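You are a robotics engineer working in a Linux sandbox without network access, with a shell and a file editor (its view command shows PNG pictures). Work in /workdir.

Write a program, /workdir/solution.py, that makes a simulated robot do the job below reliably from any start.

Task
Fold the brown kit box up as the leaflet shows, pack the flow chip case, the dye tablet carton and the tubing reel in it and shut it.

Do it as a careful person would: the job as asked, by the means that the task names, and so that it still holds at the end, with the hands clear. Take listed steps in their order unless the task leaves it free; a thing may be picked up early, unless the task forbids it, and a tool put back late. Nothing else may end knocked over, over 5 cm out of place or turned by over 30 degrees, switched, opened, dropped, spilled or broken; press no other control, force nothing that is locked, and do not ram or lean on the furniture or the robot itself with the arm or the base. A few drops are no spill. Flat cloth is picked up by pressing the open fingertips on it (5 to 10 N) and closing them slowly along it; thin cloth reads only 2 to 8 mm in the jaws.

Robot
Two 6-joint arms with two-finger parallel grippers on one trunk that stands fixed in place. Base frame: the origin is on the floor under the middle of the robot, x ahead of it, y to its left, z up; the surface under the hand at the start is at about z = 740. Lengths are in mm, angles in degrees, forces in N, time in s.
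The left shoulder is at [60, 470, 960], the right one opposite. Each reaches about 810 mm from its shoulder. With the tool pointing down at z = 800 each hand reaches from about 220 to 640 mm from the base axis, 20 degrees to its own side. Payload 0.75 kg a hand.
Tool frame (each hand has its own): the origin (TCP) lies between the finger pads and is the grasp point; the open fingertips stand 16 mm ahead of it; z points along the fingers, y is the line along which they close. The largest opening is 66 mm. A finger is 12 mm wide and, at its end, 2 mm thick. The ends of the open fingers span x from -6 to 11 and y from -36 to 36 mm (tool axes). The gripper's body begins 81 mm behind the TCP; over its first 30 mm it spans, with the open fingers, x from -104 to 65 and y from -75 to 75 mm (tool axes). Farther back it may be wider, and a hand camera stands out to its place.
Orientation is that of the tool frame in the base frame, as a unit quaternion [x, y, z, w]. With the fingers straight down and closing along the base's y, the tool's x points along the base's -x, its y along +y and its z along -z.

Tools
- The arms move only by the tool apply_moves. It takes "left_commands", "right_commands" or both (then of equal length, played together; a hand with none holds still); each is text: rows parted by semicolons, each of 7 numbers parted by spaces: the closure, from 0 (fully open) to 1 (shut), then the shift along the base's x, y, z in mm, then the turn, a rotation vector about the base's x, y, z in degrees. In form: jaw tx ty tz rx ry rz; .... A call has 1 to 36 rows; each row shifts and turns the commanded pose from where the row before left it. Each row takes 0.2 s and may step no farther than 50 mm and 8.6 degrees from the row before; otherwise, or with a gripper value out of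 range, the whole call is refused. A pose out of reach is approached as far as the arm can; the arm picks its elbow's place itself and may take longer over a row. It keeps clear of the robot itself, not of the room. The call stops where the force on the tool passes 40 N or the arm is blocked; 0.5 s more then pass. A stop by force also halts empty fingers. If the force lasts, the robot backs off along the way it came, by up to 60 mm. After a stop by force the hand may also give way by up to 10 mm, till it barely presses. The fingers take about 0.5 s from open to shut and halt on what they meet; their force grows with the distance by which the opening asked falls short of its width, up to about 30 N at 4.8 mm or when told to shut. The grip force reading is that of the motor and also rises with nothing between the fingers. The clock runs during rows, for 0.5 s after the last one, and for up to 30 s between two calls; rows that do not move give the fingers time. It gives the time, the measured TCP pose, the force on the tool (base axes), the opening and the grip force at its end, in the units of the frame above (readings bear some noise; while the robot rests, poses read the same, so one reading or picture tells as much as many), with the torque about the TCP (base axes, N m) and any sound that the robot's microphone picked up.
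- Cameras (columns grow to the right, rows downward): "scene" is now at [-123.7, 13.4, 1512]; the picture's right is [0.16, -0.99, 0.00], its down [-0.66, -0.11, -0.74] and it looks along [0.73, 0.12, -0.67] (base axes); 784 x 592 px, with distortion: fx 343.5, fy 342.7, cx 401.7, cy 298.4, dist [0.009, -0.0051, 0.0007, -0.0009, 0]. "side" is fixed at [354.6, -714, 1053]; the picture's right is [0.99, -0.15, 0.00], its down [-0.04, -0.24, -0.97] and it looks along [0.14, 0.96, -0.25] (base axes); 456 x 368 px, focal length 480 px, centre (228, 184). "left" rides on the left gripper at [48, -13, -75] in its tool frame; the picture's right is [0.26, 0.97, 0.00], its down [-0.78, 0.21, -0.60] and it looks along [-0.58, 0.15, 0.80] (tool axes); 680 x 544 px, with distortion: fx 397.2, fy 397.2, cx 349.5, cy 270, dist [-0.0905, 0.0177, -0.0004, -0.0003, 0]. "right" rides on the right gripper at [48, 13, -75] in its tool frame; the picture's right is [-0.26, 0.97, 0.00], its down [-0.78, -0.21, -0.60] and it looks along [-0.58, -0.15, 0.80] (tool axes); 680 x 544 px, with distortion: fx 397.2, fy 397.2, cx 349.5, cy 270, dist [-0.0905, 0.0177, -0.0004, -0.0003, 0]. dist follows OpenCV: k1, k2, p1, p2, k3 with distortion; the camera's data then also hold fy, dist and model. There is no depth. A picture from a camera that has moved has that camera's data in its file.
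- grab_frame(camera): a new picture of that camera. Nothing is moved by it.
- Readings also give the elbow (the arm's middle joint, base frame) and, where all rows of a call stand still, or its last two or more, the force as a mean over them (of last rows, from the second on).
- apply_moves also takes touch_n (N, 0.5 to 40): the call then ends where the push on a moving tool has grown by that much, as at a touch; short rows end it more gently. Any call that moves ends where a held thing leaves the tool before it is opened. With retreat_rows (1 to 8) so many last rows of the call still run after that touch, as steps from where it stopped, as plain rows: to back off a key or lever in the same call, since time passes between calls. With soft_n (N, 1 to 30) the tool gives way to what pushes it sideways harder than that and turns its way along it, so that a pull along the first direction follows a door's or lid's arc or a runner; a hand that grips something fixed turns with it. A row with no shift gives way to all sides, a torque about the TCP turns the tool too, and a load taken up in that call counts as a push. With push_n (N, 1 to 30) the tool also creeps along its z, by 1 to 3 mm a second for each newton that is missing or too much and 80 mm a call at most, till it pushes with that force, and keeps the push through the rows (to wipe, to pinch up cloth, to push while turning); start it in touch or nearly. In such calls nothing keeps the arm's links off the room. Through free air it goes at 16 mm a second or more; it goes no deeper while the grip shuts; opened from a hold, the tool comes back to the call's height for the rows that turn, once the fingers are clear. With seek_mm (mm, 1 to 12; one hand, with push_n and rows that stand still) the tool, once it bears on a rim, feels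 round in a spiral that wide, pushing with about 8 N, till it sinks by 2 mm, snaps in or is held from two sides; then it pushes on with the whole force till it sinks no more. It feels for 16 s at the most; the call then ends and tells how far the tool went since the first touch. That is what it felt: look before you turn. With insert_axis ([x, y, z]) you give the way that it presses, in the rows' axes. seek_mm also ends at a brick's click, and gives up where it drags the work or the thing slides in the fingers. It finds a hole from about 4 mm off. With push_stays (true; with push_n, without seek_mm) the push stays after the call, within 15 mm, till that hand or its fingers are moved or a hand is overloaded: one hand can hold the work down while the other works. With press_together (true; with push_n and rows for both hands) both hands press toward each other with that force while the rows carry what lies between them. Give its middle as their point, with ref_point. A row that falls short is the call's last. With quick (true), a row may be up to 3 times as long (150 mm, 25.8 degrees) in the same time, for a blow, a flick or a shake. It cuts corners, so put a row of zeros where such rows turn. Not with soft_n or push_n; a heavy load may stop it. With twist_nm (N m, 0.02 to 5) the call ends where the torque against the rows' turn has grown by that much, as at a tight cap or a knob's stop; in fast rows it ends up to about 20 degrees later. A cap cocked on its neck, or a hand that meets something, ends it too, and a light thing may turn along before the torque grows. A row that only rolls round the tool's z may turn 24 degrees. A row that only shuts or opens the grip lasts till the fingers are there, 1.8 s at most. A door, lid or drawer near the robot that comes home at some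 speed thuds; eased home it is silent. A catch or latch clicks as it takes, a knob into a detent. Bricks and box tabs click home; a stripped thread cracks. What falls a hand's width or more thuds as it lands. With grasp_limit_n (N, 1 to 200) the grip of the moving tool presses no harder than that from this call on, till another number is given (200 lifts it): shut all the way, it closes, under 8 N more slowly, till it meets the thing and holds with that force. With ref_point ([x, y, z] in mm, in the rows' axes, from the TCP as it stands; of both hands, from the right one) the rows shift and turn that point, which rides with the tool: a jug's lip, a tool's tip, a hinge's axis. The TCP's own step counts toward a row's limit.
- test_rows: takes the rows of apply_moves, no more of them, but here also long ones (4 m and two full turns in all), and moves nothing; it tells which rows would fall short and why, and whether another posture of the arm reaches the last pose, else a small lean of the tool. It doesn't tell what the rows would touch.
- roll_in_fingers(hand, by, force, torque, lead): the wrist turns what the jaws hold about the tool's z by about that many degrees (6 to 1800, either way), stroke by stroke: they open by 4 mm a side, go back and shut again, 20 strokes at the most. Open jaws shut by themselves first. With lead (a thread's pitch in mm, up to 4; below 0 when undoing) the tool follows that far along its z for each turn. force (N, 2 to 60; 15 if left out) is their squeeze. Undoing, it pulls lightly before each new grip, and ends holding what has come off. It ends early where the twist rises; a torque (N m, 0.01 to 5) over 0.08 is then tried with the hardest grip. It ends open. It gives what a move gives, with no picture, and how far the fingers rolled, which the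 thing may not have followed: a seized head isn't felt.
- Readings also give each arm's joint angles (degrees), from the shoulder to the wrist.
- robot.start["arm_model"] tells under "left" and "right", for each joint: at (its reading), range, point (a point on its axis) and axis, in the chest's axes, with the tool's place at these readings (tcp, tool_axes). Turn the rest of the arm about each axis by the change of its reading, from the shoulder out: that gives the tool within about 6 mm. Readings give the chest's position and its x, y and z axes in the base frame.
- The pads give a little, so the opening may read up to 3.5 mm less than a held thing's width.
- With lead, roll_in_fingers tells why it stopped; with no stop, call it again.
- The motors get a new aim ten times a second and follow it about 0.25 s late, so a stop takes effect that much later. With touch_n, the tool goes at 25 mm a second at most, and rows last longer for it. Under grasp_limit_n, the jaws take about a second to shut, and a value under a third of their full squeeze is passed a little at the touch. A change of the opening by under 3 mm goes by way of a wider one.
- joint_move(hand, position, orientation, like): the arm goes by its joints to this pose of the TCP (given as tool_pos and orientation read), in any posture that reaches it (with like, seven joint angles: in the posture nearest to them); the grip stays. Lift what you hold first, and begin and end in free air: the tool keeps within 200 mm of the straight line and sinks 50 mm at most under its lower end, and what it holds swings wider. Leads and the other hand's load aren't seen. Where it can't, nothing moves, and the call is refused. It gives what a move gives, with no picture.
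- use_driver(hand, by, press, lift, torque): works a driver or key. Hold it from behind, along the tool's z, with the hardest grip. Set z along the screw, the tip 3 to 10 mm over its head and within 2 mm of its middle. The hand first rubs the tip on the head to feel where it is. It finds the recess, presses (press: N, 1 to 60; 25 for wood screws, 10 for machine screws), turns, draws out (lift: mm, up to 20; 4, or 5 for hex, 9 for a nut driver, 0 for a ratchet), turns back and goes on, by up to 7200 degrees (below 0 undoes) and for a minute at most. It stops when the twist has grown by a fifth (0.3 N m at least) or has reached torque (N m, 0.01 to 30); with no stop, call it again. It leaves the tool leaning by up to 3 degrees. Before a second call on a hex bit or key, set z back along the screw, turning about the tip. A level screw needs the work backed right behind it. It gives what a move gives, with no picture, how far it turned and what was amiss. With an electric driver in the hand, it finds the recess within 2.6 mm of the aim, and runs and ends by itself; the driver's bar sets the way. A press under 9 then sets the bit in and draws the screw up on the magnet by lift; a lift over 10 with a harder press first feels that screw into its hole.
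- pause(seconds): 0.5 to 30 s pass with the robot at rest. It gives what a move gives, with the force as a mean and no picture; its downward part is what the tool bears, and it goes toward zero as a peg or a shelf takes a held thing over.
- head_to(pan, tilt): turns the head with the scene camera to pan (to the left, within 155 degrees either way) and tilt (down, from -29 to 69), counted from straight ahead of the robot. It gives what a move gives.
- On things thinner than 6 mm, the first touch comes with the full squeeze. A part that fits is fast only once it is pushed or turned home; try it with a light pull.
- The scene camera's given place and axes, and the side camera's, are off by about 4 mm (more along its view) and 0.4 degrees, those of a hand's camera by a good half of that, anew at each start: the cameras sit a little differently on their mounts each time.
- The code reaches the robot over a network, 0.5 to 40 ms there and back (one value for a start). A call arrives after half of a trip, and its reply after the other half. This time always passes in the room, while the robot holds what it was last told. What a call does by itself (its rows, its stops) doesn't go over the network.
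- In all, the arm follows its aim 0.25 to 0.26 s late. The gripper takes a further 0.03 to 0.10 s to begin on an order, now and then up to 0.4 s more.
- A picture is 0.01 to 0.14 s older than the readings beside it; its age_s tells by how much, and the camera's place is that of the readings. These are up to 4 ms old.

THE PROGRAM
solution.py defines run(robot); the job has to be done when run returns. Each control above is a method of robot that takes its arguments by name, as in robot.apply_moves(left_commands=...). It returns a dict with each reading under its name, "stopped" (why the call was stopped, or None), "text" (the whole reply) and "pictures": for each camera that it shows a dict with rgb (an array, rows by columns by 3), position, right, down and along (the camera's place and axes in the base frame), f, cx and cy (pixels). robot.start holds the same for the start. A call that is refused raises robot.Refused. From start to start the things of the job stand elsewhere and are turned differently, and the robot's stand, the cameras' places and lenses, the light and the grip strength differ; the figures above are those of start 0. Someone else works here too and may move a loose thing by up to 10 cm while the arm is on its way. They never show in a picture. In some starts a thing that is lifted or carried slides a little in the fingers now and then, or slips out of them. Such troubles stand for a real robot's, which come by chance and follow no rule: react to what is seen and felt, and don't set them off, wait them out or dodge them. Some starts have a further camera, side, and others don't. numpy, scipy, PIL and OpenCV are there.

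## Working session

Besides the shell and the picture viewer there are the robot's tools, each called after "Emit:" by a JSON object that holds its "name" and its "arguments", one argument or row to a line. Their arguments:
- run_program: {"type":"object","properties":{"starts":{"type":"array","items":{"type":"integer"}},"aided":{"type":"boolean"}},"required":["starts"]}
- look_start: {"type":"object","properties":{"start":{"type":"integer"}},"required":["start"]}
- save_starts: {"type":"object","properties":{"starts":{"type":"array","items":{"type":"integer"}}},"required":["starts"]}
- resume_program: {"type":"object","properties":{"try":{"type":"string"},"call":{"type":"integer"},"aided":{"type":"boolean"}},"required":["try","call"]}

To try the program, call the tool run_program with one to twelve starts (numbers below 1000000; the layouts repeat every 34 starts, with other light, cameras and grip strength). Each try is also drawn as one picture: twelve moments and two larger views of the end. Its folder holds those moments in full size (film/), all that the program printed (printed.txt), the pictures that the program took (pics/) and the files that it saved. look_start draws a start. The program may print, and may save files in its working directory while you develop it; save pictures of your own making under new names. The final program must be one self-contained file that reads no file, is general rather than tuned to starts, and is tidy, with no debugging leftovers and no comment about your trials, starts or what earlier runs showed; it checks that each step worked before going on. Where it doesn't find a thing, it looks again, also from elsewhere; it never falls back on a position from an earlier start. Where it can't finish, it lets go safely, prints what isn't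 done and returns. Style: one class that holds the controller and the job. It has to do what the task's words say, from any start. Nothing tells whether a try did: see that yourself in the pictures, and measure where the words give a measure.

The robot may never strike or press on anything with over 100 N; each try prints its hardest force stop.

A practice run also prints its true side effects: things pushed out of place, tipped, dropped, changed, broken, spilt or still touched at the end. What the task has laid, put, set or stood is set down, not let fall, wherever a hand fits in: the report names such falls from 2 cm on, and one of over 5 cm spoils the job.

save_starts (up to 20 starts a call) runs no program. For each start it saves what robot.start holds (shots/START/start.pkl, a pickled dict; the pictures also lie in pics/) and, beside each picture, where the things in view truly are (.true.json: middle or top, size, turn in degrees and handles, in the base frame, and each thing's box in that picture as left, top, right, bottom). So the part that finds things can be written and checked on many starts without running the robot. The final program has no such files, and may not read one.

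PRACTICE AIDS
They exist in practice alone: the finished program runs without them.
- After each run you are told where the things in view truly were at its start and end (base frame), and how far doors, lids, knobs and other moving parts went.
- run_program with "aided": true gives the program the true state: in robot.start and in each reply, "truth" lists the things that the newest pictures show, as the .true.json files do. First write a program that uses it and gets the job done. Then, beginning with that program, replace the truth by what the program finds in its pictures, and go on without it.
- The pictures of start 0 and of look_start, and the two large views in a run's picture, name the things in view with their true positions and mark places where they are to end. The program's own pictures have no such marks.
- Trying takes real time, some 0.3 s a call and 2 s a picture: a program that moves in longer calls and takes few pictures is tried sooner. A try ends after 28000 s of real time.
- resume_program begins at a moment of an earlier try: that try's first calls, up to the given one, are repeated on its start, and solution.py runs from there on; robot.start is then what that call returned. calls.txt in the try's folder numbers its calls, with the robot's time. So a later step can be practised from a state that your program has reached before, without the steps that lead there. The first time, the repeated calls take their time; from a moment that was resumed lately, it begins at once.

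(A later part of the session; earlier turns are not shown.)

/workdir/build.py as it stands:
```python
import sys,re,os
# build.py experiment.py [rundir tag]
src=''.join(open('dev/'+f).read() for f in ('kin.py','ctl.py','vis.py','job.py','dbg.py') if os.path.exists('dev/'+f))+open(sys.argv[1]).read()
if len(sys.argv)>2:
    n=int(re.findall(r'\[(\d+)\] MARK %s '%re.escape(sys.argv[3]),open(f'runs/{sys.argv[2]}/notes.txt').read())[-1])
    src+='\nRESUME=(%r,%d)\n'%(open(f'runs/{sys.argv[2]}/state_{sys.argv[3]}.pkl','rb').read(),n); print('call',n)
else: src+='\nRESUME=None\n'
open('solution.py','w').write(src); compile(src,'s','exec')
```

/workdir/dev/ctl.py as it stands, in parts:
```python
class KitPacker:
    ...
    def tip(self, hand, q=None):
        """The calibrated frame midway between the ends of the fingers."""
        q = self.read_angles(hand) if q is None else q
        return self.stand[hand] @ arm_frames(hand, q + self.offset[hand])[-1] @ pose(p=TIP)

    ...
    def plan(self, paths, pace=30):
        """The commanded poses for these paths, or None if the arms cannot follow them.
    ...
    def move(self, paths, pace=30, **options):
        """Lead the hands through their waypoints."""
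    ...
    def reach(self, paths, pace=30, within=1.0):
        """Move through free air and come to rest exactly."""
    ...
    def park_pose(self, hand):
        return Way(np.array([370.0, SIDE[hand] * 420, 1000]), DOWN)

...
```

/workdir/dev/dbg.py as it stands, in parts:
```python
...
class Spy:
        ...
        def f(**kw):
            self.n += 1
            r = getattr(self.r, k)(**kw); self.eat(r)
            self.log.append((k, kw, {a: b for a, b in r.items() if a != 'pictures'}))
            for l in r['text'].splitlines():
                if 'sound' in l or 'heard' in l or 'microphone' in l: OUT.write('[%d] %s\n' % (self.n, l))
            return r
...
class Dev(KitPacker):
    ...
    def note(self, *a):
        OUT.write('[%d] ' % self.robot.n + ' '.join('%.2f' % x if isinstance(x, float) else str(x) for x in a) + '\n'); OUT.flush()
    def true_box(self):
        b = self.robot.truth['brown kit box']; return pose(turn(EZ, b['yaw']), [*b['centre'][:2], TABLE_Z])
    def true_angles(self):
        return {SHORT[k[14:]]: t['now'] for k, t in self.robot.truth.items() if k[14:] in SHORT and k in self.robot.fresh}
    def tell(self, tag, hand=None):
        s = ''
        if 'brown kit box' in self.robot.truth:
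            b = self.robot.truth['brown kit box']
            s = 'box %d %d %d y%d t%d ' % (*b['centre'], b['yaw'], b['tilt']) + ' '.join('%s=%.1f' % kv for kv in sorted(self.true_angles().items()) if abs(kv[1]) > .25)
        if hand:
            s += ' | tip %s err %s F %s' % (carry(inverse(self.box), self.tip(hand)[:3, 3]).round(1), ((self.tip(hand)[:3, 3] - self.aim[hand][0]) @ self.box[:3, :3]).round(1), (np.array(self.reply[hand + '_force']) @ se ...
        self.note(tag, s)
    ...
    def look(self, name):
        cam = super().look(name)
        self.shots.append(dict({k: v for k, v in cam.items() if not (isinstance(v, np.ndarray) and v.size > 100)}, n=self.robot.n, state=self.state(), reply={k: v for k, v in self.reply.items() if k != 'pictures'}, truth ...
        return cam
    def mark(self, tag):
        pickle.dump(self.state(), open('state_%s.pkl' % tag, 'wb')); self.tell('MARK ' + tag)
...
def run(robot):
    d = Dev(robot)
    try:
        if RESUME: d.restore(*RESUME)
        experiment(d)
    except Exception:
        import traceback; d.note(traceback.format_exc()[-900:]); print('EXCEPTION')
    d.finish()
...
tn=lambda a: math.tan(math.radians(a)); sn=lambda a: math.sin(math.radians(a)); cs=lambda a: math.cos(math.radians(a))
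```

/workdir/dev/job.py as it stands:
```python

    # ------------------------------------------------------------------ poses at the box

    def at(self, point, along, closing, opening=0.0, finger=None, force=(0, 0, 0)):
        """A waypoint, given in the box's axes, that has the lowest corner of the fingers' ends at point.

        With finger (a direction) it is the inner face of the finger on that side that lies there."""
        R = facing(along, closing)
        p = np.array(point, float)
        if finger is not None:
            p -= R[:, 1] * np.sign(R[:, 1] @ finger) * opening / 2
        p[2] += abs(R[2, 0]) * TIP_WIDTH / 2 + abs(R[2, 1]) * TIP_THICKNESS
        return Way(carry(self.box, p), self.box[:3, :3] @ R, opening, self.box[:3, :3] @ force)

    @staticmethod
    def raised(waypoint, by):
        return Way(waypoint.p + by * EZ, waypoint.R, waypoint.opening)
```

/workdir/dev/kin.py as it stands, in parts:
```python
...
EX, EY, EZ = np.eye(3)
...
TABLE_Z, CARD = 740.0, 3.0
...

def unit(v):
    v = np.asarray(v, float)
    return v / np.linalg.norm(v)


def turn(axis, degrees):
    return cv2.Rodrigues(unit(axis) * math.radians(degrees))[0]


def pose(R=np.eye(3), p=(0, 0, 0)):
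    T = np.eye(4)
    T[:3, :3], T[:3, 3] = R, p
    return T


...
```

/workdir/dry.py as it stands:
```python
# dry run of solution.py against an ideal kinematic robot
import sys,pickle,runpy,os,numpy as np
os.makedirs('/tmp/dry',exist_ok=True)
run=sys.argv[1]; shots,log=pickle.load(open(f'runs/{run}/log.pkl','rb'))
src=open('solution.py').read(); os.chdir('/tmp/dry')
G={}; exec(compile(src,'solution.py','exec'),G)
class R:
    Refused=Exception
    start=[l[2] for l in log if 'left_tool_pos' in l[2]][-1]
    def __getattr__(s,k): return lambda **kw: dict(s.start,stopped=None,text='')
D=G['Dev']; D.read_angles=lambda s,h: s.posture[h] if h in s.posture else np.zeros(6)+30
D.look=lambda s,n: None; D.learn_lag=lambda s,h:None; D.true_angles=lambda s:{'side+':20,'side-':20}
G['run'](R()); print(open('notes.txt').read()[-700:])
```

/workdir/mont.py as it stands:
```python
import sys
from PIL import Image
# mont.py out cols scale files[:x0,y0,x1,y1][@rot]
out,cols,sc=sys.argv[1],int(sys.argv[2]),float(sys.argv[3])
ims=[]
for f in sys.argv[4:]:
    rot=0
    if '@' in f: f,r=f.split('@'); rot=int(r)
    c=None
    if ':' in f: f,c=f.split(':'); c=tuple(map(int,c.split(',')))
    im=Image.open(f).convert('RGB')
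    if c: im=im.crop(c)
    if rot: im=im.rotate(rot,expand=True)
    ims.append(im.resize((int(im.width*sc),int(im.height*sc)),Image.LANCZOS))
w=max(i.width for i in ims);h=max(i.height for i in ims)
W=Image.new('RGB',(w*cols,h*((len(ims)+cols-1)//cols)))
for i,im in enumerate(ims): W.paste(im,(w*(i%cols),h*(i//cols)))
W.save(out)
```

```bash
cd /workdir; cat runs/015_start2/notes.txt | tr -s ' ' | cut -d' ' -f2- | cut -c1-200 | head -70
```

```text
hold box 409 7 741 y-174 t0 | tip [-31.8 -20.9 6.1] err [-1.8 -0.9 0.3] F [ 0.7 -1.9 29.1]
15 0 10 -0.19 down [11.6 0.2] [3. 7.] in [-2.3 0.7] [10. 4.] -0.00
2 [-2.3 1.2] [10. -2.] 0.60 lag 0.66
4 [-2.3 1.6] [ 9. -2.] 1.00 lag 0.71
5 [-2.3 1.8] [ 8. -3.] 1.20 lag 0.73
6 [-2.4 2.1] [ 6. -2.] 1.60 lag 0.67
7 [-2.4 1.9] [ 6. -2.] 1.80 lag 0.29
8 [-2.3 2.5] [ 6. -2.] 2.40 lag 0.36
10 [-2.5 5. ] [ 6. -4.] 5.20 lag 0.36
12 [-2.6 6.4] [ 5. -4.] 6.60 lag 0.52
14 [-2.8 8.2] [ 6. -4.] 8.50 lag 0.63
16 [-22.9 13.1] [ 1. -1.] 0.10 lag 13.01
off 0.10
15 0 10 -1.19 down [8.3 0.3] [3. 7.] in [-1.7 0.8] [8. 3.] -0.00
2 [-1.8 0.8] [ 8. -1.] 0.00 lag 0.80
4 [-1.7 1.3] [ 7. -3.] 0.90 lag 0.50
5 [-1.8 1.8] [ 6. -2.] 1.40 lag 0.55
6 [-1.7 2.4] [ 7. -2.] 1.90 lag 0.70
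7 [-1.8 3.2] [ 7. -3.] 3.10 lag 0.43
8 [-1.9 3.5] [ 7. -2.] 3.40 lag 0.46
10 [-1.9 5.1] [ 7. -2.] 5.00 lag 0.64
12 [-2.1 6.5] [ 7. -4.] 6.70 lag 0.53
14 [-2.2 7.2] [ 6. -4.] 7.50 lag 0.52
16 [-25.2 15.3] [ 1. -2.] 0.20 lag 15.12
off 0.20
15 -25 10 -1.19 down [5.6 0.8] [2. 8.] in [-1.8 1.4] [10. 3.] -0.00
2 [-2. 1.4] [ 9. -2.] 0.00 lag 1.40
4 [-1.8 1.8] [ 7. -3.] 0.90 lag 1.00
5 [-1.9 2.2] [ 7. -3.] 1.30 lag 1.04
6 [-2.1 2.8] [ 7. -3.] 1.90 lag 1.10
7 [-2.3 4.5] [ 9. -3.] 3.70 lag 1.20
8 [-2.3 4.9] [ 8. -4.] 4.20 lag 1.15
10 [-2.1 6.2] [ 7. -4.] 5.80 lag 1.03
12 [-2.1 8. ] [ 6. -3.] 7.40 lag 1.41
14 [-23.5 14.1] [-1. -1.] 0.30 lag 13.83
off 0.30
15 -25 10 -2.18 down [6.7 0.8] [4. 8.] in [-1.3 1.5] [10. 2.] 0.10
2 [-1.8 1.5] [10. -2.] 0.10 lag 1.41
4 [-1.8 1.6] [ 7. -4.] 0.30 lag 1.33
5 [-1.7 2.9] [ 7. -2.] 2.20 lag 0.93
6 [-1.8 3.1] [ 7. -3.] 2.40 lag 0.96
7 [-1.8 3.8] [ 6. -3.] 3.30 lag 0.85
8 [-1.9 5.1] [ 7. -3.] 4.40 lag 1.17
10 [-2. 6.1] [ 6. -4.] 5.80 lag 0.93
12 [-2.2 7.2] [ 6. -4.] 7.10 lag 0.87
14 [-2.3 8.3] [ 6. -3.] 8.20 lag 1.00
16 [-24.3 15.5] [-1. -1.] 0.00 lag 15.50
off 0.00
0 0 10 -2.18 down [5.6 2.8] [2. 8.] in [-13.9 3.7] [2. 0.] -0.00
2 [-26.2 6. ] [-0. -0.] 0.00 lag 6.00
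off 0.00
15 0 5 -2.18 down [5.5 0.2] [-0. 2.] in [-1.5 0.5] [4. 0.] 0.00
2 [-1.9 1.5] [ 4. -3.] 1.10 lag 0.52
4 [-1.9 1.7] [ 4. -2.] 1.30 lag 0.54
5 [-1.9 1.9] [ 3. -2.] 1.50 lag 0.56
6 [-1.7 1.9] [ 4. -2.] 1.80 lag 0.29
7 [-2. 3.3] [ 2. -3.] 3.20 lag 0.44
8 [-2. 4.2] [ 3. -4.] 4.40 lag 0.27
10 [-9.2 8.2] [ 0. -1.] 0.80 lag 7.49
off 0.80
15 0 16 -2.18 down [4.9 0.4] [2. 6.] in [-2.7 0.5] [13. 0.] 0.40
2 [-3. 0.5] [10. -2.] 0.50 lag 0.05
4 [-3.1 1.5] [12. -2.] 1.50 lag 0.16
5 [-3.2 1.9] [11. -3.] 2.20 lag -0.07
6 [-3.4 3.5] [11. -3.] 3.90 lag 0.02
7 [-3.5 3.8] [11. -3.] 4.20 lag 0.05
8 [-3.5 3.9] [ 9. -3.] 4.40 lag -0.03
10 [-3.9 6. ] [10. -2.] 6.80 lag -0.06
12 [-3.7 6.8] [ 9. -3.] 8.00 lag -0.33
14 [-4.2 8.2] [ 9. -4.] 9.00 lag 0.19
```

```bash
cd /workdir
cat > e9.py <<'E'
def pinching(closing, along):
    y=unit(closing); x=unit(np.cross(y,along)); return np.column_stack([x,y,np.cross(x,y)])
def side(d,h,other,s,v,tilt,lean,hold):
    H=lambda f:d.at(hold[0],hold[1],hold[2],60,force=(0,0,-f))
    d.reach({other:[d.raised(H(0),120),d.raised(H(0),8)]},within=50)
    d.move({other:[H(0),H(26)]},4); d.tell('hold',other)
    n=np.array([s*cs(tilt),0,-sn(tilt)]); R=pinching(n,(0,tn(lean),-1))
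    W=lambda r,z,f=(0,0): d.at((s*(81.5+r),v,z),R[:,2],R[:,1],36,finger=n,force=(-s*f[0],0,f[1]))
    T=lambda: (((d.tip(h)[:3,3]-W(0,0).p)@d.box[:3,:3])[::2]*[s,1]).round(1)
    Fo=lambda:((np.array(d.reply[h+'_force'])@d.box[:3,:3])[::2]*[s,-1]).round(0)
    ang=lambda: d.true_angles().get('side+' if s>0 else 'side-',0.)
    say=lambda t:d.note(t,T(),Fo(),ang())
    d.reach({h:[W(60,120),W(60,6)]},within=50)
    d.move({h:[W(60,-1),W(60,-1,(0,-1))]},4); say('down')
    d.move({h:[W(51,-1),W(51,-1,(4,0)),W(51,-1,(9,0))]},3); d.look(h); say('in'); z0=T()[1]
    for z in range(4,16,2):
        d.move({h:[W(51,z,(9,0))]},3); say(' up')
        if T()[1]>z0+2.6: break
    d.move({h:[W(51,z-1,(6,0)),W(51,z-2,(3,0)),W(51,z-2),W(58,z-2)]},3); say('out')
    d.move({h:[W(58,-1),W(58,-1,(0,-1)),W(50,-1),W(50,-1,(4,0)),W(50,-1,(7,0))]},3); say('in2')
    def A(a,f=7):
        t=min(5,a*.3); return W(50*cs(a),50*sn(a),(f*cs(a)+t*sn(a),-f*sn(a)+t*cs(a)))
    for a in (10,20,30,40):
        d.move({h:[A(a-5),A(a)]},5); say('a%d'%a)
    def S(a,t=0):
        if a<90-tilt: return W(51.2*cs(a)+1.5*sn(a)-14*sn(tilt),max(1,1.5+51.2*sn(a)-1.5*cs(a)-14*cs(tilt)),(t*sn(a),t*cs(a)))
        return W(37*cs(a)+1.5*sn(a),1.5+37*sn(a)-1.5*cs(a),(t*sn(a),t*cs(a)))
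    if ang()>15:
        lo=45
        for a in (60,90,105,120,135):
            d.move({h:[S(b,5) for b in range(lo,a+1,5)]},6); say('to%d'%a)
            lo=max(a-50,15)
            d.move({h:[S(b) for b in range(a,lo-1,-10)]},6); say(' back')
            if a==120: d.reply=d.robot.pause(seconds=10); say(' wait')
            if ang()>84: break
    d.look(h); d.tell('end')
    d.move({h:[d.raised(d.aim[h],100),d.park_pose(h)]},30)
    d.move({other:[H(0),d.raised(H(0),120),d.park_pose(other)]},30)
def experiment(d):
    side(d,'left','right',-1,-50,15,35,((20,15,3),(0,-tn(35),-1),(1,0,0)))
    d.mark('far')
    side(d,'right','left',1,35,18,0,((-20,-30,3),(0,tn(35),-1),(-1,0,0)))
    d.look('scene'); d.mark('near')
E
python3 build.py e9.py 010_start2 cal; python3 dry.py 010_start2 | tail -3
```

```text
call 42
[90] end box 407 8 741 y-174 t0 side+=20.0 side-=20.0
[92] MARK near box 407 8 741 y-174 t0 side+=20.0 side-=20.0
```

Emit:
{"name": "resume_program", "arguments": {
  "try": "010_start2",
  "call": 42,
  "aided": true
}}

```text
start 2: the program ran to its end; ended at 265 s after 59 calls; force stops 0; side effects: none; picture: runs/016_start2/film.png
truly, at the start (base frame, mm): brown kit box middle [409.0, 7.0, 741.0], turned -174.0 degrees; flow chip case middle [539.0, 295.0, 749.0], turned 75.0 degrees; brown kit box inside top [409.0, 6.0, 743.0], turned -174.0 degrees; dye tablet carton middle [351.0, 259.0, 749.0], turned 76.0 degrees; tubing reel middle [324.0, -370.0, 749.0], turned -8.0 degrees; brown kit box right back ear middle [312.0, -105.0, 741.0], turned to 0.0 degrees (shut 90.0, open 0.0); brown kit box right lid wing middle [333.0, -204.0, 741.0], turned to 0.0 degrees (shut 90.0, open 0.0); brown kit box back wall middle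 [419.0, -95.0, 741.0], turned to -0.0 degrees (shut 90.0, open 0.0); brown kit box lid middle [429.0, -191.0, 741.0], turned to 0.0 degrees (shut 90.0, open 0.0); brown kit box right side middle [302.0, -4.0, 741.0], turned to -0.0 degrees (shut 90.0, open 0.0); brown kit box inner wall middle [393.0, 166.0, 741.0], turned to -0.0 degrees (shut 90.0, open 0.0); brown kit box lid flap middle [438.0, -283.0, 741.0], turned to 0.0 degrees (shut 90.0, open 0.0); brown kit box wall top middle [395.0, 138.0, 741.0], turned to -0.0 degrees (shut 90.0, open 0.0); brown kit box left back ear middle [525.0, -83.0, 741.0], turned to 0.0 degrees (shut 90.0, open 0.0); brown kit box left lid wing middle [525.0, -185.0, 741.0], turned to 0.0 degrees (shut 90.0, open 0.0); brown kit box front wall middle [398.0, 109.0, 741.0], turned to -0.0 degrees (shut 90.0, open 0.0)
truly, at the end (base frame, mm): brown kit box middle [405.0, 11.0, 741.0], turned -172.0 degrees; flow chip case middle [539.0, 295.0, 749.0], turned 75.0 degrees; brown kit box inside top [405.0, 9.0, 743.0], turned -172.0 degrees; dye tablet carton middle [351.0, 259.0, 749.0], turned 76.0 degrees; tubing reel middle [324.0, -370.0, 749.0], turned -8.0 degrees; brown kit box lid flap middle [444.0, -278.0, 741.0], turned to 0.0 degrees (shut 90.0, open 0.0); brown kit box right lid wing middle [337.0, -203.0, 742.0], turned to 0.0 degrees (shut 90.0, open 0.0); brown kit box lid middle [432.0, -187.0, 742.0], turned to -0.0 degrees (shut 90.0, open 0.0); brown kit box inner wall middle [384.0, 169.0, 742.0], turned to -0.0 degrees (shut 90.0, open 0.0); brown kit box wall top middle [387.0, 141.0, 742.0], turned to -0.0 degrees (shut 90.0, open 0.0); brown kit box left lid wing middle [528.0, -177.0, 742.0], turned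 to 0.0 degrees (shut 90.0, open 0.0); brown kit box left front ear middle [482.0, 125.0, 765.0], turned to -0.0 degrees (shut 90.0, open 0.0); brown kit box right back ear middle [328.0, -102.0, 765.0], turned to -1.4 degrees (shut 90.0, open 0.0); brown kit box front wall middle [391.0, 112.0, 742.0], turned to 0.0 degrees (shut 90.0, open 0.0); brown kit box right front ear middle [301.0, 100.0, 765.0], turned to -1.4 degrees (shut 90.0, open 0.0); brown kit box back wall middle [419.0, -91.0, 742.0], turned to 0.0 degrees (shut 90.0, open 0.0)
truly, parts that move: brown kit box right back ear turns from 90 (shut) to 0 (open) degrees: 0 at the start, -1.4 to 0.1 on the way, -1.4 at the end; brown kit box right lid wing turns from 90 (shut) to 0 (open) degrees: 0 at the start, 0 to 0 on the way, 0 at the end; brown kit box back wall turns from 90 (shut) to 0 (open) degrees: -0 at the start, -0 to 0.1 on the way, 0 at the end; brown kit box lid turns from 90 (shut) to 0 (open) degrees: 0 at the start, -0.1 to 0 on the way, -0 at the end; brown kit box right side turns from 90 (shut) to 0 (open) degrees: -0 at the start, -0 to 134.9 on the way, 69 at the end; brown kit box inner wall turns from 90 (shut) to 0 (open) degrees: -0 at the start, -0 to -0 on the way, -0 at the end; brown kit box lid flap turns from 90 (shut) to 0 (open) degrees: 0 at the start, 0 to 0 on the way, 0 at the end; brown kit box wall top turns from 90 (shut) to 0 (open) degrees: -0 at the start, -0 to -0 on the way, -0 at the end
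```

```bash
cd /workdir; cat > n.sh <<'E'
#!/bin/bash
# notes of a run (default newest)
R=${1:-$(ls runs | tail -1)}; cat runs/$R*/notes.txt | tr -s ' ' | cut -c1-${2:-220}
E
chmod +x n.sh; ./n.sh
```

```text
[44] hold box 409 8 741 y-174 t0 | tip [17.5 15.2 6.5] err [-2.5 0.2 0.8] F [-2.2 -0.5 23.3]
[46] down [61.5 1. ] [-1. -2.] 0.00
[48] in [52. 1.3] [ 8. -4.] 0.00
[49] up [50.4 1.5] [10. 2.] 0.00
[50] up [50. 1.5] [11. 2.] 0.00
[51] up [49.1 3.8] [11. 2.] 2.80
[52] up [49.2 4.9] [13. 2.] 3.70
[53] out [56.2 9.9] [-5. -1.] 1.00
[54] in2 [50. 1.1] [ 8. -2.] 0.90
[55] a10 [48.8 6.2] [11. 3.] 6.30
[56] a20 [46.3 13.8] [11. 4.] 14.90
[57] a30 [42.9 20.2] [12. 4.] 22.50
[58] a40 [39.5 27. ] [10. 2.] 31.00
[59] to60 [32.2 34.7] [9. 2.] 44.40
[60] back [46. 4.9] [-3. -0.] 18.80
[61] to90 [ 0.7 38.3] [7. 1.] 84.10
[62] back [34.1 20.6] [-4. -1.] 40.50
[63] to105 [-12. 36.4] [4. 0.] 104.90
[64] back [26. 29.5] [-3. -2.] 51.90
[65] to120 [-20.4 32.4] [ 5. -1.] 120.20
[66] back [13.5 36.8] [-2. -0.] 68.20
[67] wait [14.6 36.4] [-2. -1.] 66.70
[68] to135 [-26.3 27.4] [ 5. -2.] 133.30
[69] back [ 4.4 38.7] [-3. -0.] 79.40
[70] end box 404 9 741 y-173 t0 side-=79.4
[72] MARK far box 405 10 742 y-173 t0 
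[74] hold box 405 10 741 y-173 t0 side-=67.9 | tip [-21.1 -29.8 6.4] err [-1.1 0.2 0.7] F [-2.6 3.1 19. ]
[76] down [60.4 0.1] [ 1. -6.] 0.10
[78] in [53. 0.5] [ 9. -2.] 0.00
[79] up [52.7 1.4] [7. 2.] 1.10
[80] up [52.3 3.2] [7. 3.] 2.70
[81] out [57.4 2.1] [-2. 1.] 1.30
[82] in2 [52.6 0.3] [ 8. -4.] 1.10
[83] a10 [52.2 4.1] [7. 3.] 5.50
[84] a20 [50.6 13. ] [8. 4.] 15.80
[85] a30 [48.6 20. ] [7. 3.] 23.80
[86] a40 [44.3 27.5] [7. 2.] 33.70
[87] to60 [29. 36.] [ 6. -0.] 56.20
[88] back [44.5 6.3] [-1. -0.] 25.90
[89] to90 [ 4.2 37.6] [ 6. -0.] 87.80
[90] back [34.7 20.2] [ 0. -1.] 43.10
[91] to105 [-5.3 37.2] [ 6. -0.] 102.60
[92] back [26.4 26.6] [-2. 1.] 55.00
[93] to120 [-15.4 34. ] [ 5. -2.] 119.50
[94] back [15.2 33.2] [-2. 1.] 70.90
[95] wait [15.8 34. ] [-2. 1.] 70.60
[96] to135 [-24.2 28.8] [ 6. -5.] 134.90
[97] back [ 5.4 35.9] [-1. 1.] 86.90
[98] end box 405 10 741 y-172 t0 bear+=-1.4 fear+=-1.4 side+=86.9 side-=67.9
[101] MARK near box 405 11 741 y-172 t0 bear+=-1.4 fear+=-1.4
```

```bash
cd /workdir
cat > e10.py <<'E'
def pinching(closing, along):
    y=unit(closing); x=unit(np.cross(y,along)); return np.column_stack([x,y,np.cross(x,y)])
def side(d,h,other,s,v,tilt,lean,hold,todo):
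    H=lambda f:d.at(hold[0],hold[1],hold[2],0,force=(0,0,-f))
    d.reach({other:[d.raised(H(0),120),d.raised(H(0),8)]},within=50)
    d.move({other:[H(0),H(26)]},4); d.tell('hold',other)
    n=np.array([s*cs(tilt),0,-sn(tilt)]); R=pinching(n,(0,tn(lean),-1))
    W=lambda r,z,f=(0,0): d.at((s*(81.5+r),v,z),R[:,2],R[:,1],0,finger=n,force=(-s*f[0],0,f[1]))
    T=lambda: (((d.tip(h)[:3,3]-W(0,0).p)@d.box[:3,:3])[::2]*[s,1]).round(1)
    Fo=lambda:((np.array(d.reply[h+'_force'])@d.box[:3,:3])[::2]*[s,-1]).round(1)
    ang=lambda: d.true_angles().get('side+' if s>0 else 'side-',0.)
    say=lambda t:d.note(t,T(),Fo(),ang(),d.reply['time_s'])
    S=lambda a,t=0: W(40*cs(a)+3*sn(a),1.5+40*sn(a)-1.5*cs(a),(t*sn(a),t*cs(a)))
    d.reach({h:[W(45,120),W(45,45)]},within=50); d.look(h)
    for a,hold in todo:
        d.move({h:[W(30,38)]+[S(b,3) for b in range(90,a+1,5)]},12); say('to%d'%a)
        for t in hold: d.reply=d.robot.pause(seconds=t); say(' held')
        d.move({h:[S(b) for b in range(a,89,-10)]+[W(45,45)]},12); say(' back')
        if hold: d.reply=d.robot.pause(seconds=10); say(' wait')
    d.look(h); d.tell('end')
    d.move({h:[d.raised(d.aim[h],100),d.park_pose(h)]},30)
    d.move({other:[H(0),d.raised(H(0),120),d.park_pose(other)]},30)
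def experiment(d):
    d.box=d.true_box()
    side(d,'right','left',1,45,5,-15,((-30,-45,3),(0,tn(35),-1),(-1,0,0)),[(135,[]),(135,[]),(135,[10]),(135,[30]),(135,[]),(155,[]),(175,[])])
    side(d,'left','right',-1,-50,0,35,((30,45,3),(0,-tn(35),-1),(1,0,0)),[(155,[]),(175,[]),(175,[10])])
    d.look('scene'); d.mark('near')
E
python3 build.py e10.py 016_start2 near; python3 dry.py 010_start2 | tail -3
```

```text
call 101
IndexError: list index out of range
```

Emit:
{"name": "resume_program", "arguments": {
  "try": "016_start2",
  "call": 101,
  "aided": true
}}

```text
start 2: the program ran to its end; ended at 385 s after 24 calls; force stops 0; side effects: kitbox is still touched; picture: runs/017_start2/film.png
truly, at the start (base frame, mm): brown kit box middle [409.0, 7.0, 741.0], turned -174.0 degrees; flow chip case middle [539.0, 295.0, 749.0], turned 75.0 degrees; brown kit box inside top [409.0, 6.0, 743.0], turned -174.0 degrees; dye tablet carton middle [351.0, 259.0, 749.0], turned 76.0 degrees; tubing reel middle [324.0, -370.0, 749.0], turned -8.0 degrees; brown kit box right back ear middle [312.0, -105.0, 741.0], turned to 0.0 degrees (shut 90.0, open 0.0); brown kit box right lid wing middle [333.0, -204.0, 741.0], turned to 0.0 degrees (shut 90.0, open 0.0); brown kit box back wall middle [419.0, -95.0, 741.0], turned to -0.0 degrees (shut 90.0, open 0.0); brown kit box lid middle [429.0, -191.0, 741.0], turned to 0.0 degrees (shut 90.0, open 0.0); brown kit box right side middle [302.0, -4.0, 741.0], turned to -0.0 degrees (shut 90.0, open 0.0); brown kit box inner wall middle [393.0, 166.0, 741.0], turned to -0.0 degrees (shut 90.0, open 0.0); brown kit box lid flap middle [438.0, -283.0, 741.0], turned to 0.0 degrees (shut 90.0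, open 0.0); brown kit box wall top middle [395.0, 138.0, 741.0], turned to -0.0 degrees (shut 90.0, open 0.0); brown kit box left back ear middle [525.0, -83.0, 741.0], turned to 0.0 degrees (shut 90.0, open 0.0); brown kit box left lid wing middle [525.0, -185.0, 741.0], turned to 0.0 degrees (shut 90.0, open 0.0); brown kit box front wall middle [398.0, 109.0, 741.0], turned to -0.0 degrees (shut 90.0, open 0.0)
truly, at the end (base frame, mm): brown kit box middle [407.0, 12.0, 741.0], turned -172.0 degrees; flow chip case middle [539.0, 295.0, 749.0], turned 75.0 degrees; brown kit box inside top [407.0, 10.0, 743.0], turned -172.0 degrees; dye tablet carton middle [351.0, 259.0, 749.0], turned 76.0 degrees; tubing reel middle [324.0, -370.0, 749.0], turned -8.0 degrees; brown kit box front wall middle [392.0, 113.0, 742.0], turned to 0.0 degrees (shut 90.0, open 0.0); brown kit box left side middle [497.0, 25.0, 765.0], turned to 67.7 degrees (shut 90.0, open 0.0); brown kit box left front ear middle [482.0, 127.0, 765.0], turned to -0.0 degrees (shut 90.0, open 0.0); brown kit box wall top middle [388.0, 142.0, 742.0], turned to -0.0 degrees (shut 90.0, open 0.0); brown kit box inner wall middle [383.0, 170.0, 742.0], turned to -0.0 degrees (shut 90.0, open 0.0); brown kit box right side middle [325.0, 0.0, 767.0], turned to 88.5 degrees (shut 90.0, open 0.0); brown kit box right front ear middle [294.0, 93.0, 767.0], turned to -36.7 degrees (shut 90.0, open 0.0); brown kit box back wall middle [421.0, -89.0, 742.0], turned to 0.1 degrees (shut 90.0, open 0.0); brown kit box left back ear middle [512.0, -75.0, 765.0], turned to -0.1 degrees (shut 90.0, open 0.0); brown kit box right back ear middle [322.0, -97.0, 767.0], turned to -36.6 degrees (shut 90.0, open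 0.0); brown kit box lid middle [435.0, -185.0, 742.0], turned to -0.1 degrees (shut 90.0, open 0.0)
truly, parts that move: brown kit box right back ear turns from 90 (shut) to 0 (open) degrees: 0 at the start, -74.7 to 0.1 on the way, -36.6 at the end; brown kit box right lid wing turns from 90 (shut) to 0 (open) degrees: 0 at the start, 0 to 0 on the way, 0 at the end; brown kit box back wall turns from 90 (shut) to 0 (open) degrees: -0 at the start, -0 to 0.2 on the way, 0.1 at the end; brown kit box lid turns from 90 (shut) to 0 (open) degrees: 0 at the start, -0.1 to 0 on the way, -0.1 at the end; brown kit box right side turns from 90 (shut) to 0 (open) degrees: -0 at the start, -0 to 160.7 on the way, 88.5 at the end; brown kit box inner wall turns from 90 (shut) to 0 (open) degrees: -0 at the start, -0 to -0 on the way, -0 at the end; brown kit box lid flap turns from 90 (shut) to 0 (open) degrees: 0 at the start, 0 to 0 on the way, 0 at the end; brown kit box wall top turns from 90 (shut) to 0 (open) degrees: -0 at the start, -0 to -0 on the way, -0 at the end
EXCEPTION
```

```bash
cd /workdir; ./n.sh
```

```text
[103] hold box 405 10 741 y-172 t0 bear+=-1.4 fear+=-1.4 side+=68.9 side-=67.8 | tip [-31.2 -43.8 6.5] err [-1.2 1.2 0.8] F [-3.2 3.3 21.6]
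[106] to135 [-23.5 29.4] [ 4.4 -3.4] 134.50 278.40
[107] back [44.7 43.4] [-2.1 0.1] 72.30 280.80
[108] to135 [-22.4 30. ] [ 4.3 -2.1] 132.20 284.20
[109] back [45.4 42.8] [-1.7 1. ] 73.90 286.50
[110] to135 [-23.7 30. ] [ 5.5 -2. ] 133.90 289.90
[111] held [-24.3 29.2] [ 4.1 -3.2] 134.80 300.40
[112] back [44.5 42.2] [-1.2 0.5] 79.80 302.70
[113] wait [45.3 43.2] [0.3 1.4] 79.80 313.30
[114] to135 [-23.9 28.8] [ 4.9 -4. ] 134.80 316.60
[115] held [-25.3 28. ] [ 4.3 -3.8] 136.30 347.20
[116] back [45.1 43.2] [-1.3 1.2] 81.10 349.50
[117] wait [45.7 43.9] [-1.5 1.3] 81.10 360.00
[118] to135 [-23.2 29.4] [ 4. -2.5] 132.40 363.40
[119] back [46.3 43.2] [-1.8 0.7] 81.10 365.70
[120] to155 [-29. 23.3] [ 12.4 -16.5] 144.70 369.90
[121] back [44.7 40.7] [-1.5 1.2] 83.30 372.60
[122] to175 [-34.9 14.7] [ 12. -22.] 160.70 377.60
[123] back [44.7 41.9] [-0.5 1.2] 88.50 380.70
[124] end box 407 12 741 y-172 t0 bear+=-36.7 fear+=-36.7 side+=88.5 side-=67.7
[125] Traceback (most recent call last):
 File "solution.py", line 527, in run
 experiment(d)
 ~~~~~~~~~~^^^
 File "solution.py", line 564, in experiment
 side(d,'right','left',1,45,5,-15,((-30,-45,3),(0,tn(35),-1),(-1,0,0)),[(135,[]),(135,[]),(135,[10]),(135,[30]),(135,[]),(155,[]),(175,[])])
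 ~~~~^^^^^^^^^^^^^^^^^^^^^^^^^^^^^^^^^^^^^^^^^^^^^^^^^^^^^^^^^^^^^^^^^^^^^^^^^^^^^^^^^^^^^^^^^^^^^^^^^^^^^^^^^^^^^^^^^^^^^^^^^^^^^^^^^^^^^^^
 File "solution.py", line 561, in side
 d.move({other:[H(0),d.raised(H(0),120),d.park_pose(other)]},30)
 ~^^^
 File "solution.py", line 543, in <lambda>
 H=lambda f:d.at(hold[0],hold[1],hold[2],0,force=(0,0,-f))
 ~~~~^^^
IndexError: list index out of range
```

```bash
cd /workdir
python3 - <<'E'
s=open('dev/kin.py').read()
s=s.replace('''

def unit(v):''','''

# A panel of the blank: its parent, a point of its crease, the way it extends from there and its corners, all flat.
Panel = namedtuple("Panel", "parent crease outward corners")
PANELS = {
    "base": Panel(None, (0, 0), (0, 1), [(-81.5, -76.5), (81.5, -76.5), (81.5, 76.5), (-81.5, 76.5)]),
    "front": Panel("base", (0, -76.5), (0, -1), [(83, -76.5), (-83, -76.5), (-83, -127.6), (83, -127.6)]),
    "top": Panel("front", (0, -127.6), (0, -1), [(79, -127.6), (-79, -127.6), (-79, -134.4), (79, -134.4)]),
    "inner": Panel("top", (0, -134.4), (0, -1), [(79, -134.4), (-79, -134.4), (-76, -182.9), (76, -182.9)]),
    "back": Panel("base", (0, 76.5), (0, 1), [(-83, 76.5), (83, 76.5), (83, 127.6), (-83, 127.6)]),
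    "lid": Panel("back", (0, 127.6), (0, 1), [(-78, 127.6), (78, 127.6), (78, 270.5), (-78, 270.5)]),
    "flap": Panel("lid", (0, 270.5), (0, 1), [(-72.8, 270.5), (72.8, 270.5), (60.6, 314.7), (-60.6, 314.7)]),
}
PANELS.update({
    name + mark: Panel(parent.format(mark), (s * crease[0], crease[1]), (s * outward[0], outward[1]),
                       [(s * u, v) for u, v in corners[::s]])
    for name, parent, crease, outward, corners in (
        ("side", "base", (81.5, 0), (1, 0), [(81.5, 73), (81.5, -73), (132.7, -73), (132.7, 73)]),
        ("fear", "side{}", (107, -73.2), (0, -1),
         [(130.8, -73.2), (84, -73.2), (84, -132.7), (120.7, -132.7), (130.8, -112.5)]),
        ("bear", "side{}", (107, 73.2), (0, 1),
         [(84, 73.2), (130.8, 73.2), (130.8, 112.5), (120.7, 132.7), (84, 132.7)]),
        ("wing", "lid", (77.1, 200), (1, 0),
         [(77.1, 265.5), (77.1, 133.7), (92.9, 140.6), (106.4, 156.1), (120.2, 181.8), (120.2, 248.5)]))
    for s, mark in ((1, "+"), (-1, "-"))})


def unit(v):''',1)
s+='''

def panel_frame(name, angles):
    """The frame that takes the flat blank's points on this panel to where they are in the folded box."""
    panel = PANELS[name]
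    if panel.parent is None:
        return np.eye(4)
    pivot = np.array([*panel.crease, CARD / 2])
    R = turn(np.cross([*panel.outward, 0], EZ), angles.get(name, 0.0))
    return panel_frame(panel.parent, angles) @ pose(R, pivot - R @ pivot)


def pinching(closing, along):
    """Tool axes with the fingers closing along closing and pointing as nearly as can be along along."""
    y = unit(closing)
    x = unit(np.cross(y, along))
    return np.column_stack([x, y, np.cross(x, y)])
'''
open('dev/kin.py','w').write(s)
s=open('dev/dbg.py').read()
s=s.replace("d.note(traceback.format_exc()[-900:])","d.note(' / '.join(l.strip()[-110:] for l in traceback.format_exc().splitlines() if not l.startswith('    '))[-500:])")
open('dev/dbg.py','w').write(s)
E
cat > e11.py <<'E'
def fold(d,h,name,L,along,tilt,lean,todo):
    P=PANELS[name]; o=np.array([*P.outward,0.]); c=np.array([*P.crease,0.])+along
    n=o*cs(tilt)-EZ*sn(tilt); R=pinching(n,np.array(lean)-EZ)
    W=lambda r,z,f=(0,0),op=36: d.at(c+o*r+z*EZ,R[:,2],R[:,1],op,finger=n,force=-o*f[0]+EZ*f[1])
    if not d.plan({h:[W(L,100)]}): R=R@turn(EZ,180)
    T=lambda: ((d.tip(h)[:3,3]-W(0,0,op=d.aim[h].opening).p)@d.box[:3,:3]@np.array([o,EZ]).T).round(1)
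    Fo=lambda:(np.array(d.reply[h+'_force'])@d.box[:3,:3]@np.array([o,-EZ]).T).round(0)
    ang=lambda: d.true_angles().get(name,20.)
    say=lambda t:d.note(t,T(),Fo(),ang(),d.true_angles().get('lid'))
    d.reach({h:[W(L+9,120),W(L+9,6)]},within=50)
    d.move({h:[W(L+9,-1),W(L+9,-1,(0,-1))]},4); say('down')
    d.move({h:[W(L,-1),W(L,-1,(4,0)),W(L,-1,(8,0))]},3); d.look(h); say('in'); z0=T()[1]
    for z in range(4,16,2):
        d.move({h:[W(L,z,(8,0))]},3); say(' up')
        if T()[1]>z0+2.6: break
    d.move({h:[W(L,z-1,(6,0)),W(L,z-2,(3,0)),W(L,z-2),W(L+7,z-2)]},3); say('out')
    d.move({h:[W(L+7,-1),W(L+7,-1,(0,-1)),W(L-1,-1),W(L-1,-1,(4,0)),W(L-1,-1,(6,0))]},3); say('in2')
    def A(a,f=6):
        t=min(4,a*.3); return W((L-1)*cs(a),(L-1)*sn(a),(f*cs(a)+t*sn(a),-f*sn(a)+t*cs(a)))
    d.move({h:[A(a) for a in range(5,56,5)]},5); say('a55')
    def S(a,t=0):
        op=np.interp(a,[90,120],[36,0])
        if a<90-tilt: return W(L*cs(a)+1.5*sn(a)-14*sn(tilt),max(1,1.5+L*sn(a)-1.5*cs(a)-14*cs(tilt)),(t*sn(a),t*cs(a)))
        return W((L-13)*cs(a)+1.5*sn(a),1.5+(L-13)*sn(a)-1.5*cs(a),(t*sn(a),t*cs(a)))
    if ang()>15:
        lo=60
        for a,t in todo:
            d.move({h:[S(b,4) for b in range(lo,a+1,5)]},8); say('to%d'%a); lo=a
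            if t: 
                d.reply=d.robot.pause(seconds=t); say(' held'); lo=55
                d.move({h:[S(b) for b in range(a,lo-1,-10)]},8); say(' back')
    d.look(h); d.tell('end')
    d.move({h:[d.raised(d.aim[h],100)]},30)
def experiment(d):
    d.box=d.true_box()@pose(p=(0.5,-1,0))
    H=lambda f:d.at((-15,160,3),(-tn(15),tn(35),-1),(-1,-.5,0),0,force=(0,0,-f))
    d.reach({'left':[d.raised(H(0),160),d.raised(H(0),8)]},within=50)
    d.move({'left':[H(0),H(26)]},4); d.tell('hold','left')
    fold(d,'right','wing+',43.1,(0,25,0),15,(0,-tn(15),0),[(120,0),(135,0),(145,0),(155,0),(165,10)])
    d.move({'left':[H(0),d.raised(H(0),120),d.park_pose('left')]},30)
    d.look('scene'); d.mark('near')
E
python3 build.py e11.py 010_start2 cal; python3 dry.py 010_start2 | tail -3
```

```text
call 42
EXCEPTION
[42] Traceback (most recent call last): / File "solution.py", line 569, in run / File "solution.py", line 618, in experiment / File "solution.py", line 342, in reach / File "solution.py", line 292, in move / RuntimeError: no reach to [[438.0, -149.0, 754.0]]
```

```bash
cd /workdir && sed -i 's/d.at((-15,160,3),(-tn(15),tn(35),-1)/d.at((10,145,3),(-tn(25),tn(33),-1)/; s/(0,25,0),15/(0,30,0),15/' e11.py && python3 build.py e11.py 010_start2 cal; python3 dry.py 010_start2 | tail -3
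```

```text
call 42
[58] end box 407 8 741 y-174 t0 side+=20.0 side-=20.0
[60] MARK near box 407 8 741 y-174 t0 side+=20.0 side-=20.0
```

Emit:
{"name": "resume_program", "arguments": {
  "try": "010_start2",
  "call": 42,
  "aided": true
}}

```text
start 2: the program ran to its end; ended at 135 s after 7 calls; force stops 1, the hardest at 42 N; side effects: kitbox lid is still touched; picture: runs/018_start2/film.png
truly, at the start (base frame, mm): brown kit box middle [409.0, 7.0, 741.0], turned -174.0 degrees; flow chip case middle [539.0, 295.0, 749.0], turned 75.0 degrees; brown kit box inside top [409.0, 6.0, 743.0], turned -174.0 degrees; dye tablet carton middle [351.0, 259.0, 749.0], turned 76.0 degrees; tubing reel middle [324.0, -370.0, 749.0], turned -8.0 degrees; brown kit box right back ear middle [312.0, -105.0, 741.0], turned to 0.0 degrees (shut 90.0, open 0.0); brown kit box right lid wing middle [333.0, -204.0, 741.0], turned to 0.0 degrees (shut 90.0, open 0.0); brown kit box back wall middle [419.0, -95.0, 741.0], turned to -0.0 degrees (shut 90.0, open 0.0); brown kit box lid middle [429.0, -191.0, 741.0], turned to 0.0 degrees (shut 90.0, open 0.0); brown kit box right side middle [302.0, -4.0, 741.0], turned to -0.0 degrees (shut 90.0, open 0.0); brown kit box inner wall middle [393.0, 166.0, 741.0], turned to -0.0 degrees (shut 90.0, open 0.0); brown kit box lid flap middle [438.0, -283.0, 741.0], turned to 0.0 degrees (shut 90.0, open 0.0); brown kit box wall top middle [395.0, 138.0, 741.0], turned to -0.0 degrees (shut 90.0, open 0.0); brown kit box left back ear middle [525.0, -83.0, 741.0], turned to 0.0 degrees (shut 90.0, open 0.0); brown kit box left lid wing middle [525.0, -185.0, 741.0], turned to 0.0 degrees (shut 90.0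, open 0.0); brown kit box front wall middle [398.0, 109.0, 741.0], turned to -0.0 degrees (shut 90.0, open 0.0)
truly, at the end (base frame, mm): brown kit box middle [408.0, 7.0, 741.0], turned -173.0 degrees; flow chip case middle [539.0, 295.0, 749.0], turned 75.0 degrees; brown kit box inside top [408.0, 5.0, 743.0], turned -173.0 degrees; dye tablet carton middle [351.0, 259.0, 749.0], turned 76.0 degrees; tubing reel middle [324.0, -370.0, 749.0], turned -8.0 degrees; brown kit box right lid wing middle [335.0, -205.0, 742.0], turned to 0.5 degrees (shut 90.0, open 0.0); brown kit box back wall middle [420.0, -95.0, 742.0], turned to -0.0 degrees (shut 90.0, open 0.0); brown kit box lid middle [431.0, -191.0, 741.0], turned to 0.0 degrees (shut 90.0, open 0.0); brown kit box right back ear middle [313.0, -107.0, 742.0], turned to 0.0 degrees (shut 90.0, open 0.0); brown kit box left back ear middle [526.0, -82.0, 742.0], turned to 0.0 degrees (shut 90.0, open 0.0); brown kit box lid flap middle [441.0, -283.0, 741.0], turned to 0.0 degrees (shut 90.0, open 0.0); brown kit box left lid wing middle [527.0, -183.0, 742.0], turned to 0.2 degrees (shut 90.0, open 0.0); brown kit box right side middle [301.0, -5.0, 742.0], turned to 0.0 degrees (shut 90.0, open 0.0); brown kit box left side middle [514.0, 19.0, 742.0], turned to 0.0 degrees (shut 90.0, open 0.0); brown kit box front wall middle [396.0, 108.0, 741.0], turned to 0.0 degrees (shut 90.0, open 0.0); brown kit box right front ear middle [290.0, 96.0, 741.0], turned to 0.0 degrees (shut 90.0, open 0.0)
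truly, parts that move: brown kit box right back ear turns from 90 (shut) to 0 (open) degrees: 0 at the start, 0 to 0 on the way, 0 at the end; brown kit box right lid wing turns from 90 (shut) to 0 (open) degrees: 0 at the start, 0 to 0.5 on the way, 0.5 at the end; brown kit box back wall turns from 90 (shut) to 0 (open) degrees: -0 at the start, -0.1 to -0 on the way, -0 at the end; brown kit box lid turns from 90 (shut) to 0 (open) degrees: 0 at the start, 0 to 0.1 on the way, 0 at the end; brown kit box right side turns from 90 (shut) to 0 (open) degrees: -0 at the start, -0 to -0 on the way, 0 at the end; brown kit box inner wall turns from 90 (shut) to 0 (open) degrees: -0 at the start, -0 to -0 on the way, -0 at the end; brown kit box lid flap turns from 90 (shut) to 0 (open) degrees: 0 at the start, 0 to 0 on the way, 0 at the end; brown kit box wall top turns from 90 (shut) to 0 (open) degrees: -0 at the start, -0 to -0 on the way, -0 at the end
EXCEPTION
```

```bash
cd /workdir; ./n.sh
```

```text
[44] hold box 409 7 742 y-174 t0 | tip [ 8.3 145.2 7. ] err [-1.7 0.2 0.9] F [-3.3 5.4 22.2]
[46] down [51.6 0.6] [ 8. -16.] 0.20 0.10
[48] in [50.5 0.4] [ 23. -21.] 0.20 0.10
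[49] Traceback (most recent call last): / File "solution.py", line 569, in run / File "solution.py", line 620, in experiment / File "solution.py", line 595, in fold / File "solution.py", line 311, in move / ol passed its
```

```bash
cd /workdir && ls runs/018_start2/film | tail -4; python3 - <<'E'
import pickle
s,l=pickle.load(open('runs/018_start2/log.pkl','rb'))
for k,kw,r in l[-5:]:
    print(k,r.get('right_joint angles'),r.get('right_force'),r.get('left_force'),r.get('right_wrist_torque'),r.get('stopped'))
E
F=runs/018_start2/film; python3 mont.py /tmp/m.png 2 1 $F/$(ls $F | tail -3 | head -1) runs/018_start2/pics/$(ls runs/018_start2/pics | grep right.png | tail -1)
```

```text
08_135s.png
09_135s.png
10_135s.png
11_135s.png
apply_moves [40.8, 19.5, 0.0, 136.0, 49.6, 6.3, -105.7] [0.0, -0.1, 0.7] [2.0, -4.4, 23.8] [-0.02, 0.0, 0.03] None
apply_moves [40.6, 19.9, 0.0, 136.0, 54.3, 6.1, -110.6] [-7.1, -8.8, 16.0] [3.8, -5.6, 20.4] [-0.29, 0.36, 0.11] None
apply_moves [40.0, 20.2, 0.0, 135.3, 49.3, 7.5, -106.3] [-22.2, -7.7, 21.2] [3.1, -5.4, 22.9] [-0.29, 0.7, -0.03] None
grab_frame None None None None None
apply_moves [39.4, 20.4, 0.0, 134.7, 50.7, 7.1, -108.0] [0.6, -0.5, -1.0] [1.2, -2.0, 0.7] [-0.02, -0.06, -0.01] stopped in row 1 (right hand): the force on the tool passed its limit at 42 N (the readings are from after the stop); the commanded pose is now the measured one
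```

View /tmp/m.png

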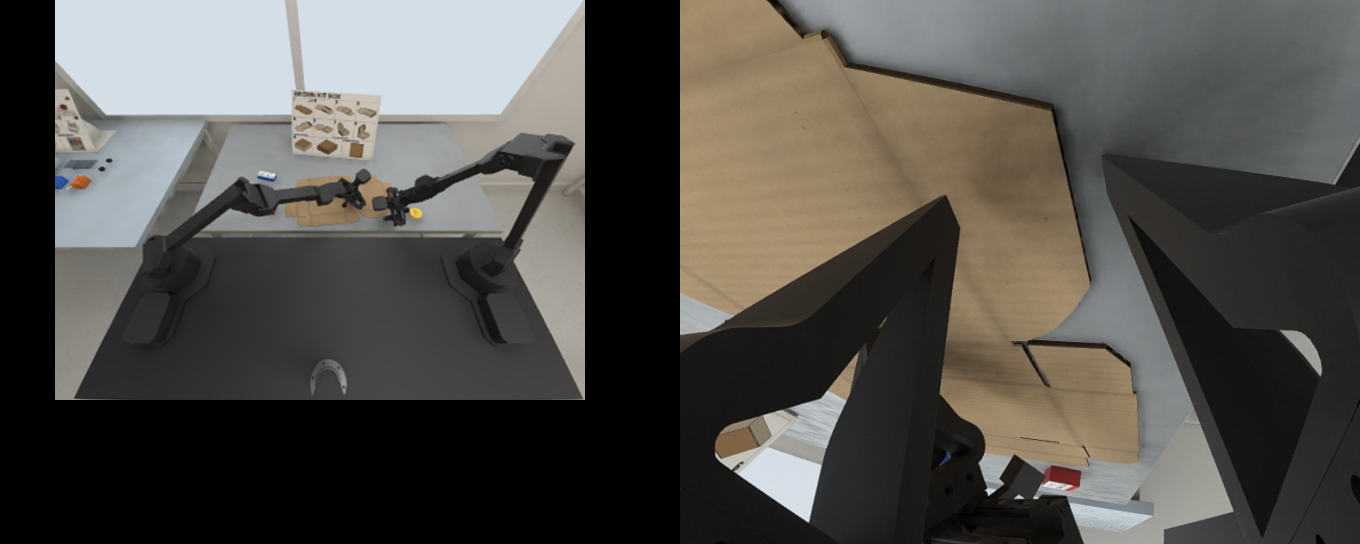

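```bash
cd /workdir; sed -i 's/(0,30,0),15,(0,-tn(15),0)/(0,40,0),12,(0,tn(5),0)/' e11.py && python3 build.py e11.py 010_start2 cal; python3 dry.py 010_start2 | tail -3
```

```text
call 42
[58] end box 407 8 741 y-174 t0 side+=20.0 side-=20.0
[60] MARK near box 407 8 741 y-174 t0 side+=20.0 side-=20.0
```

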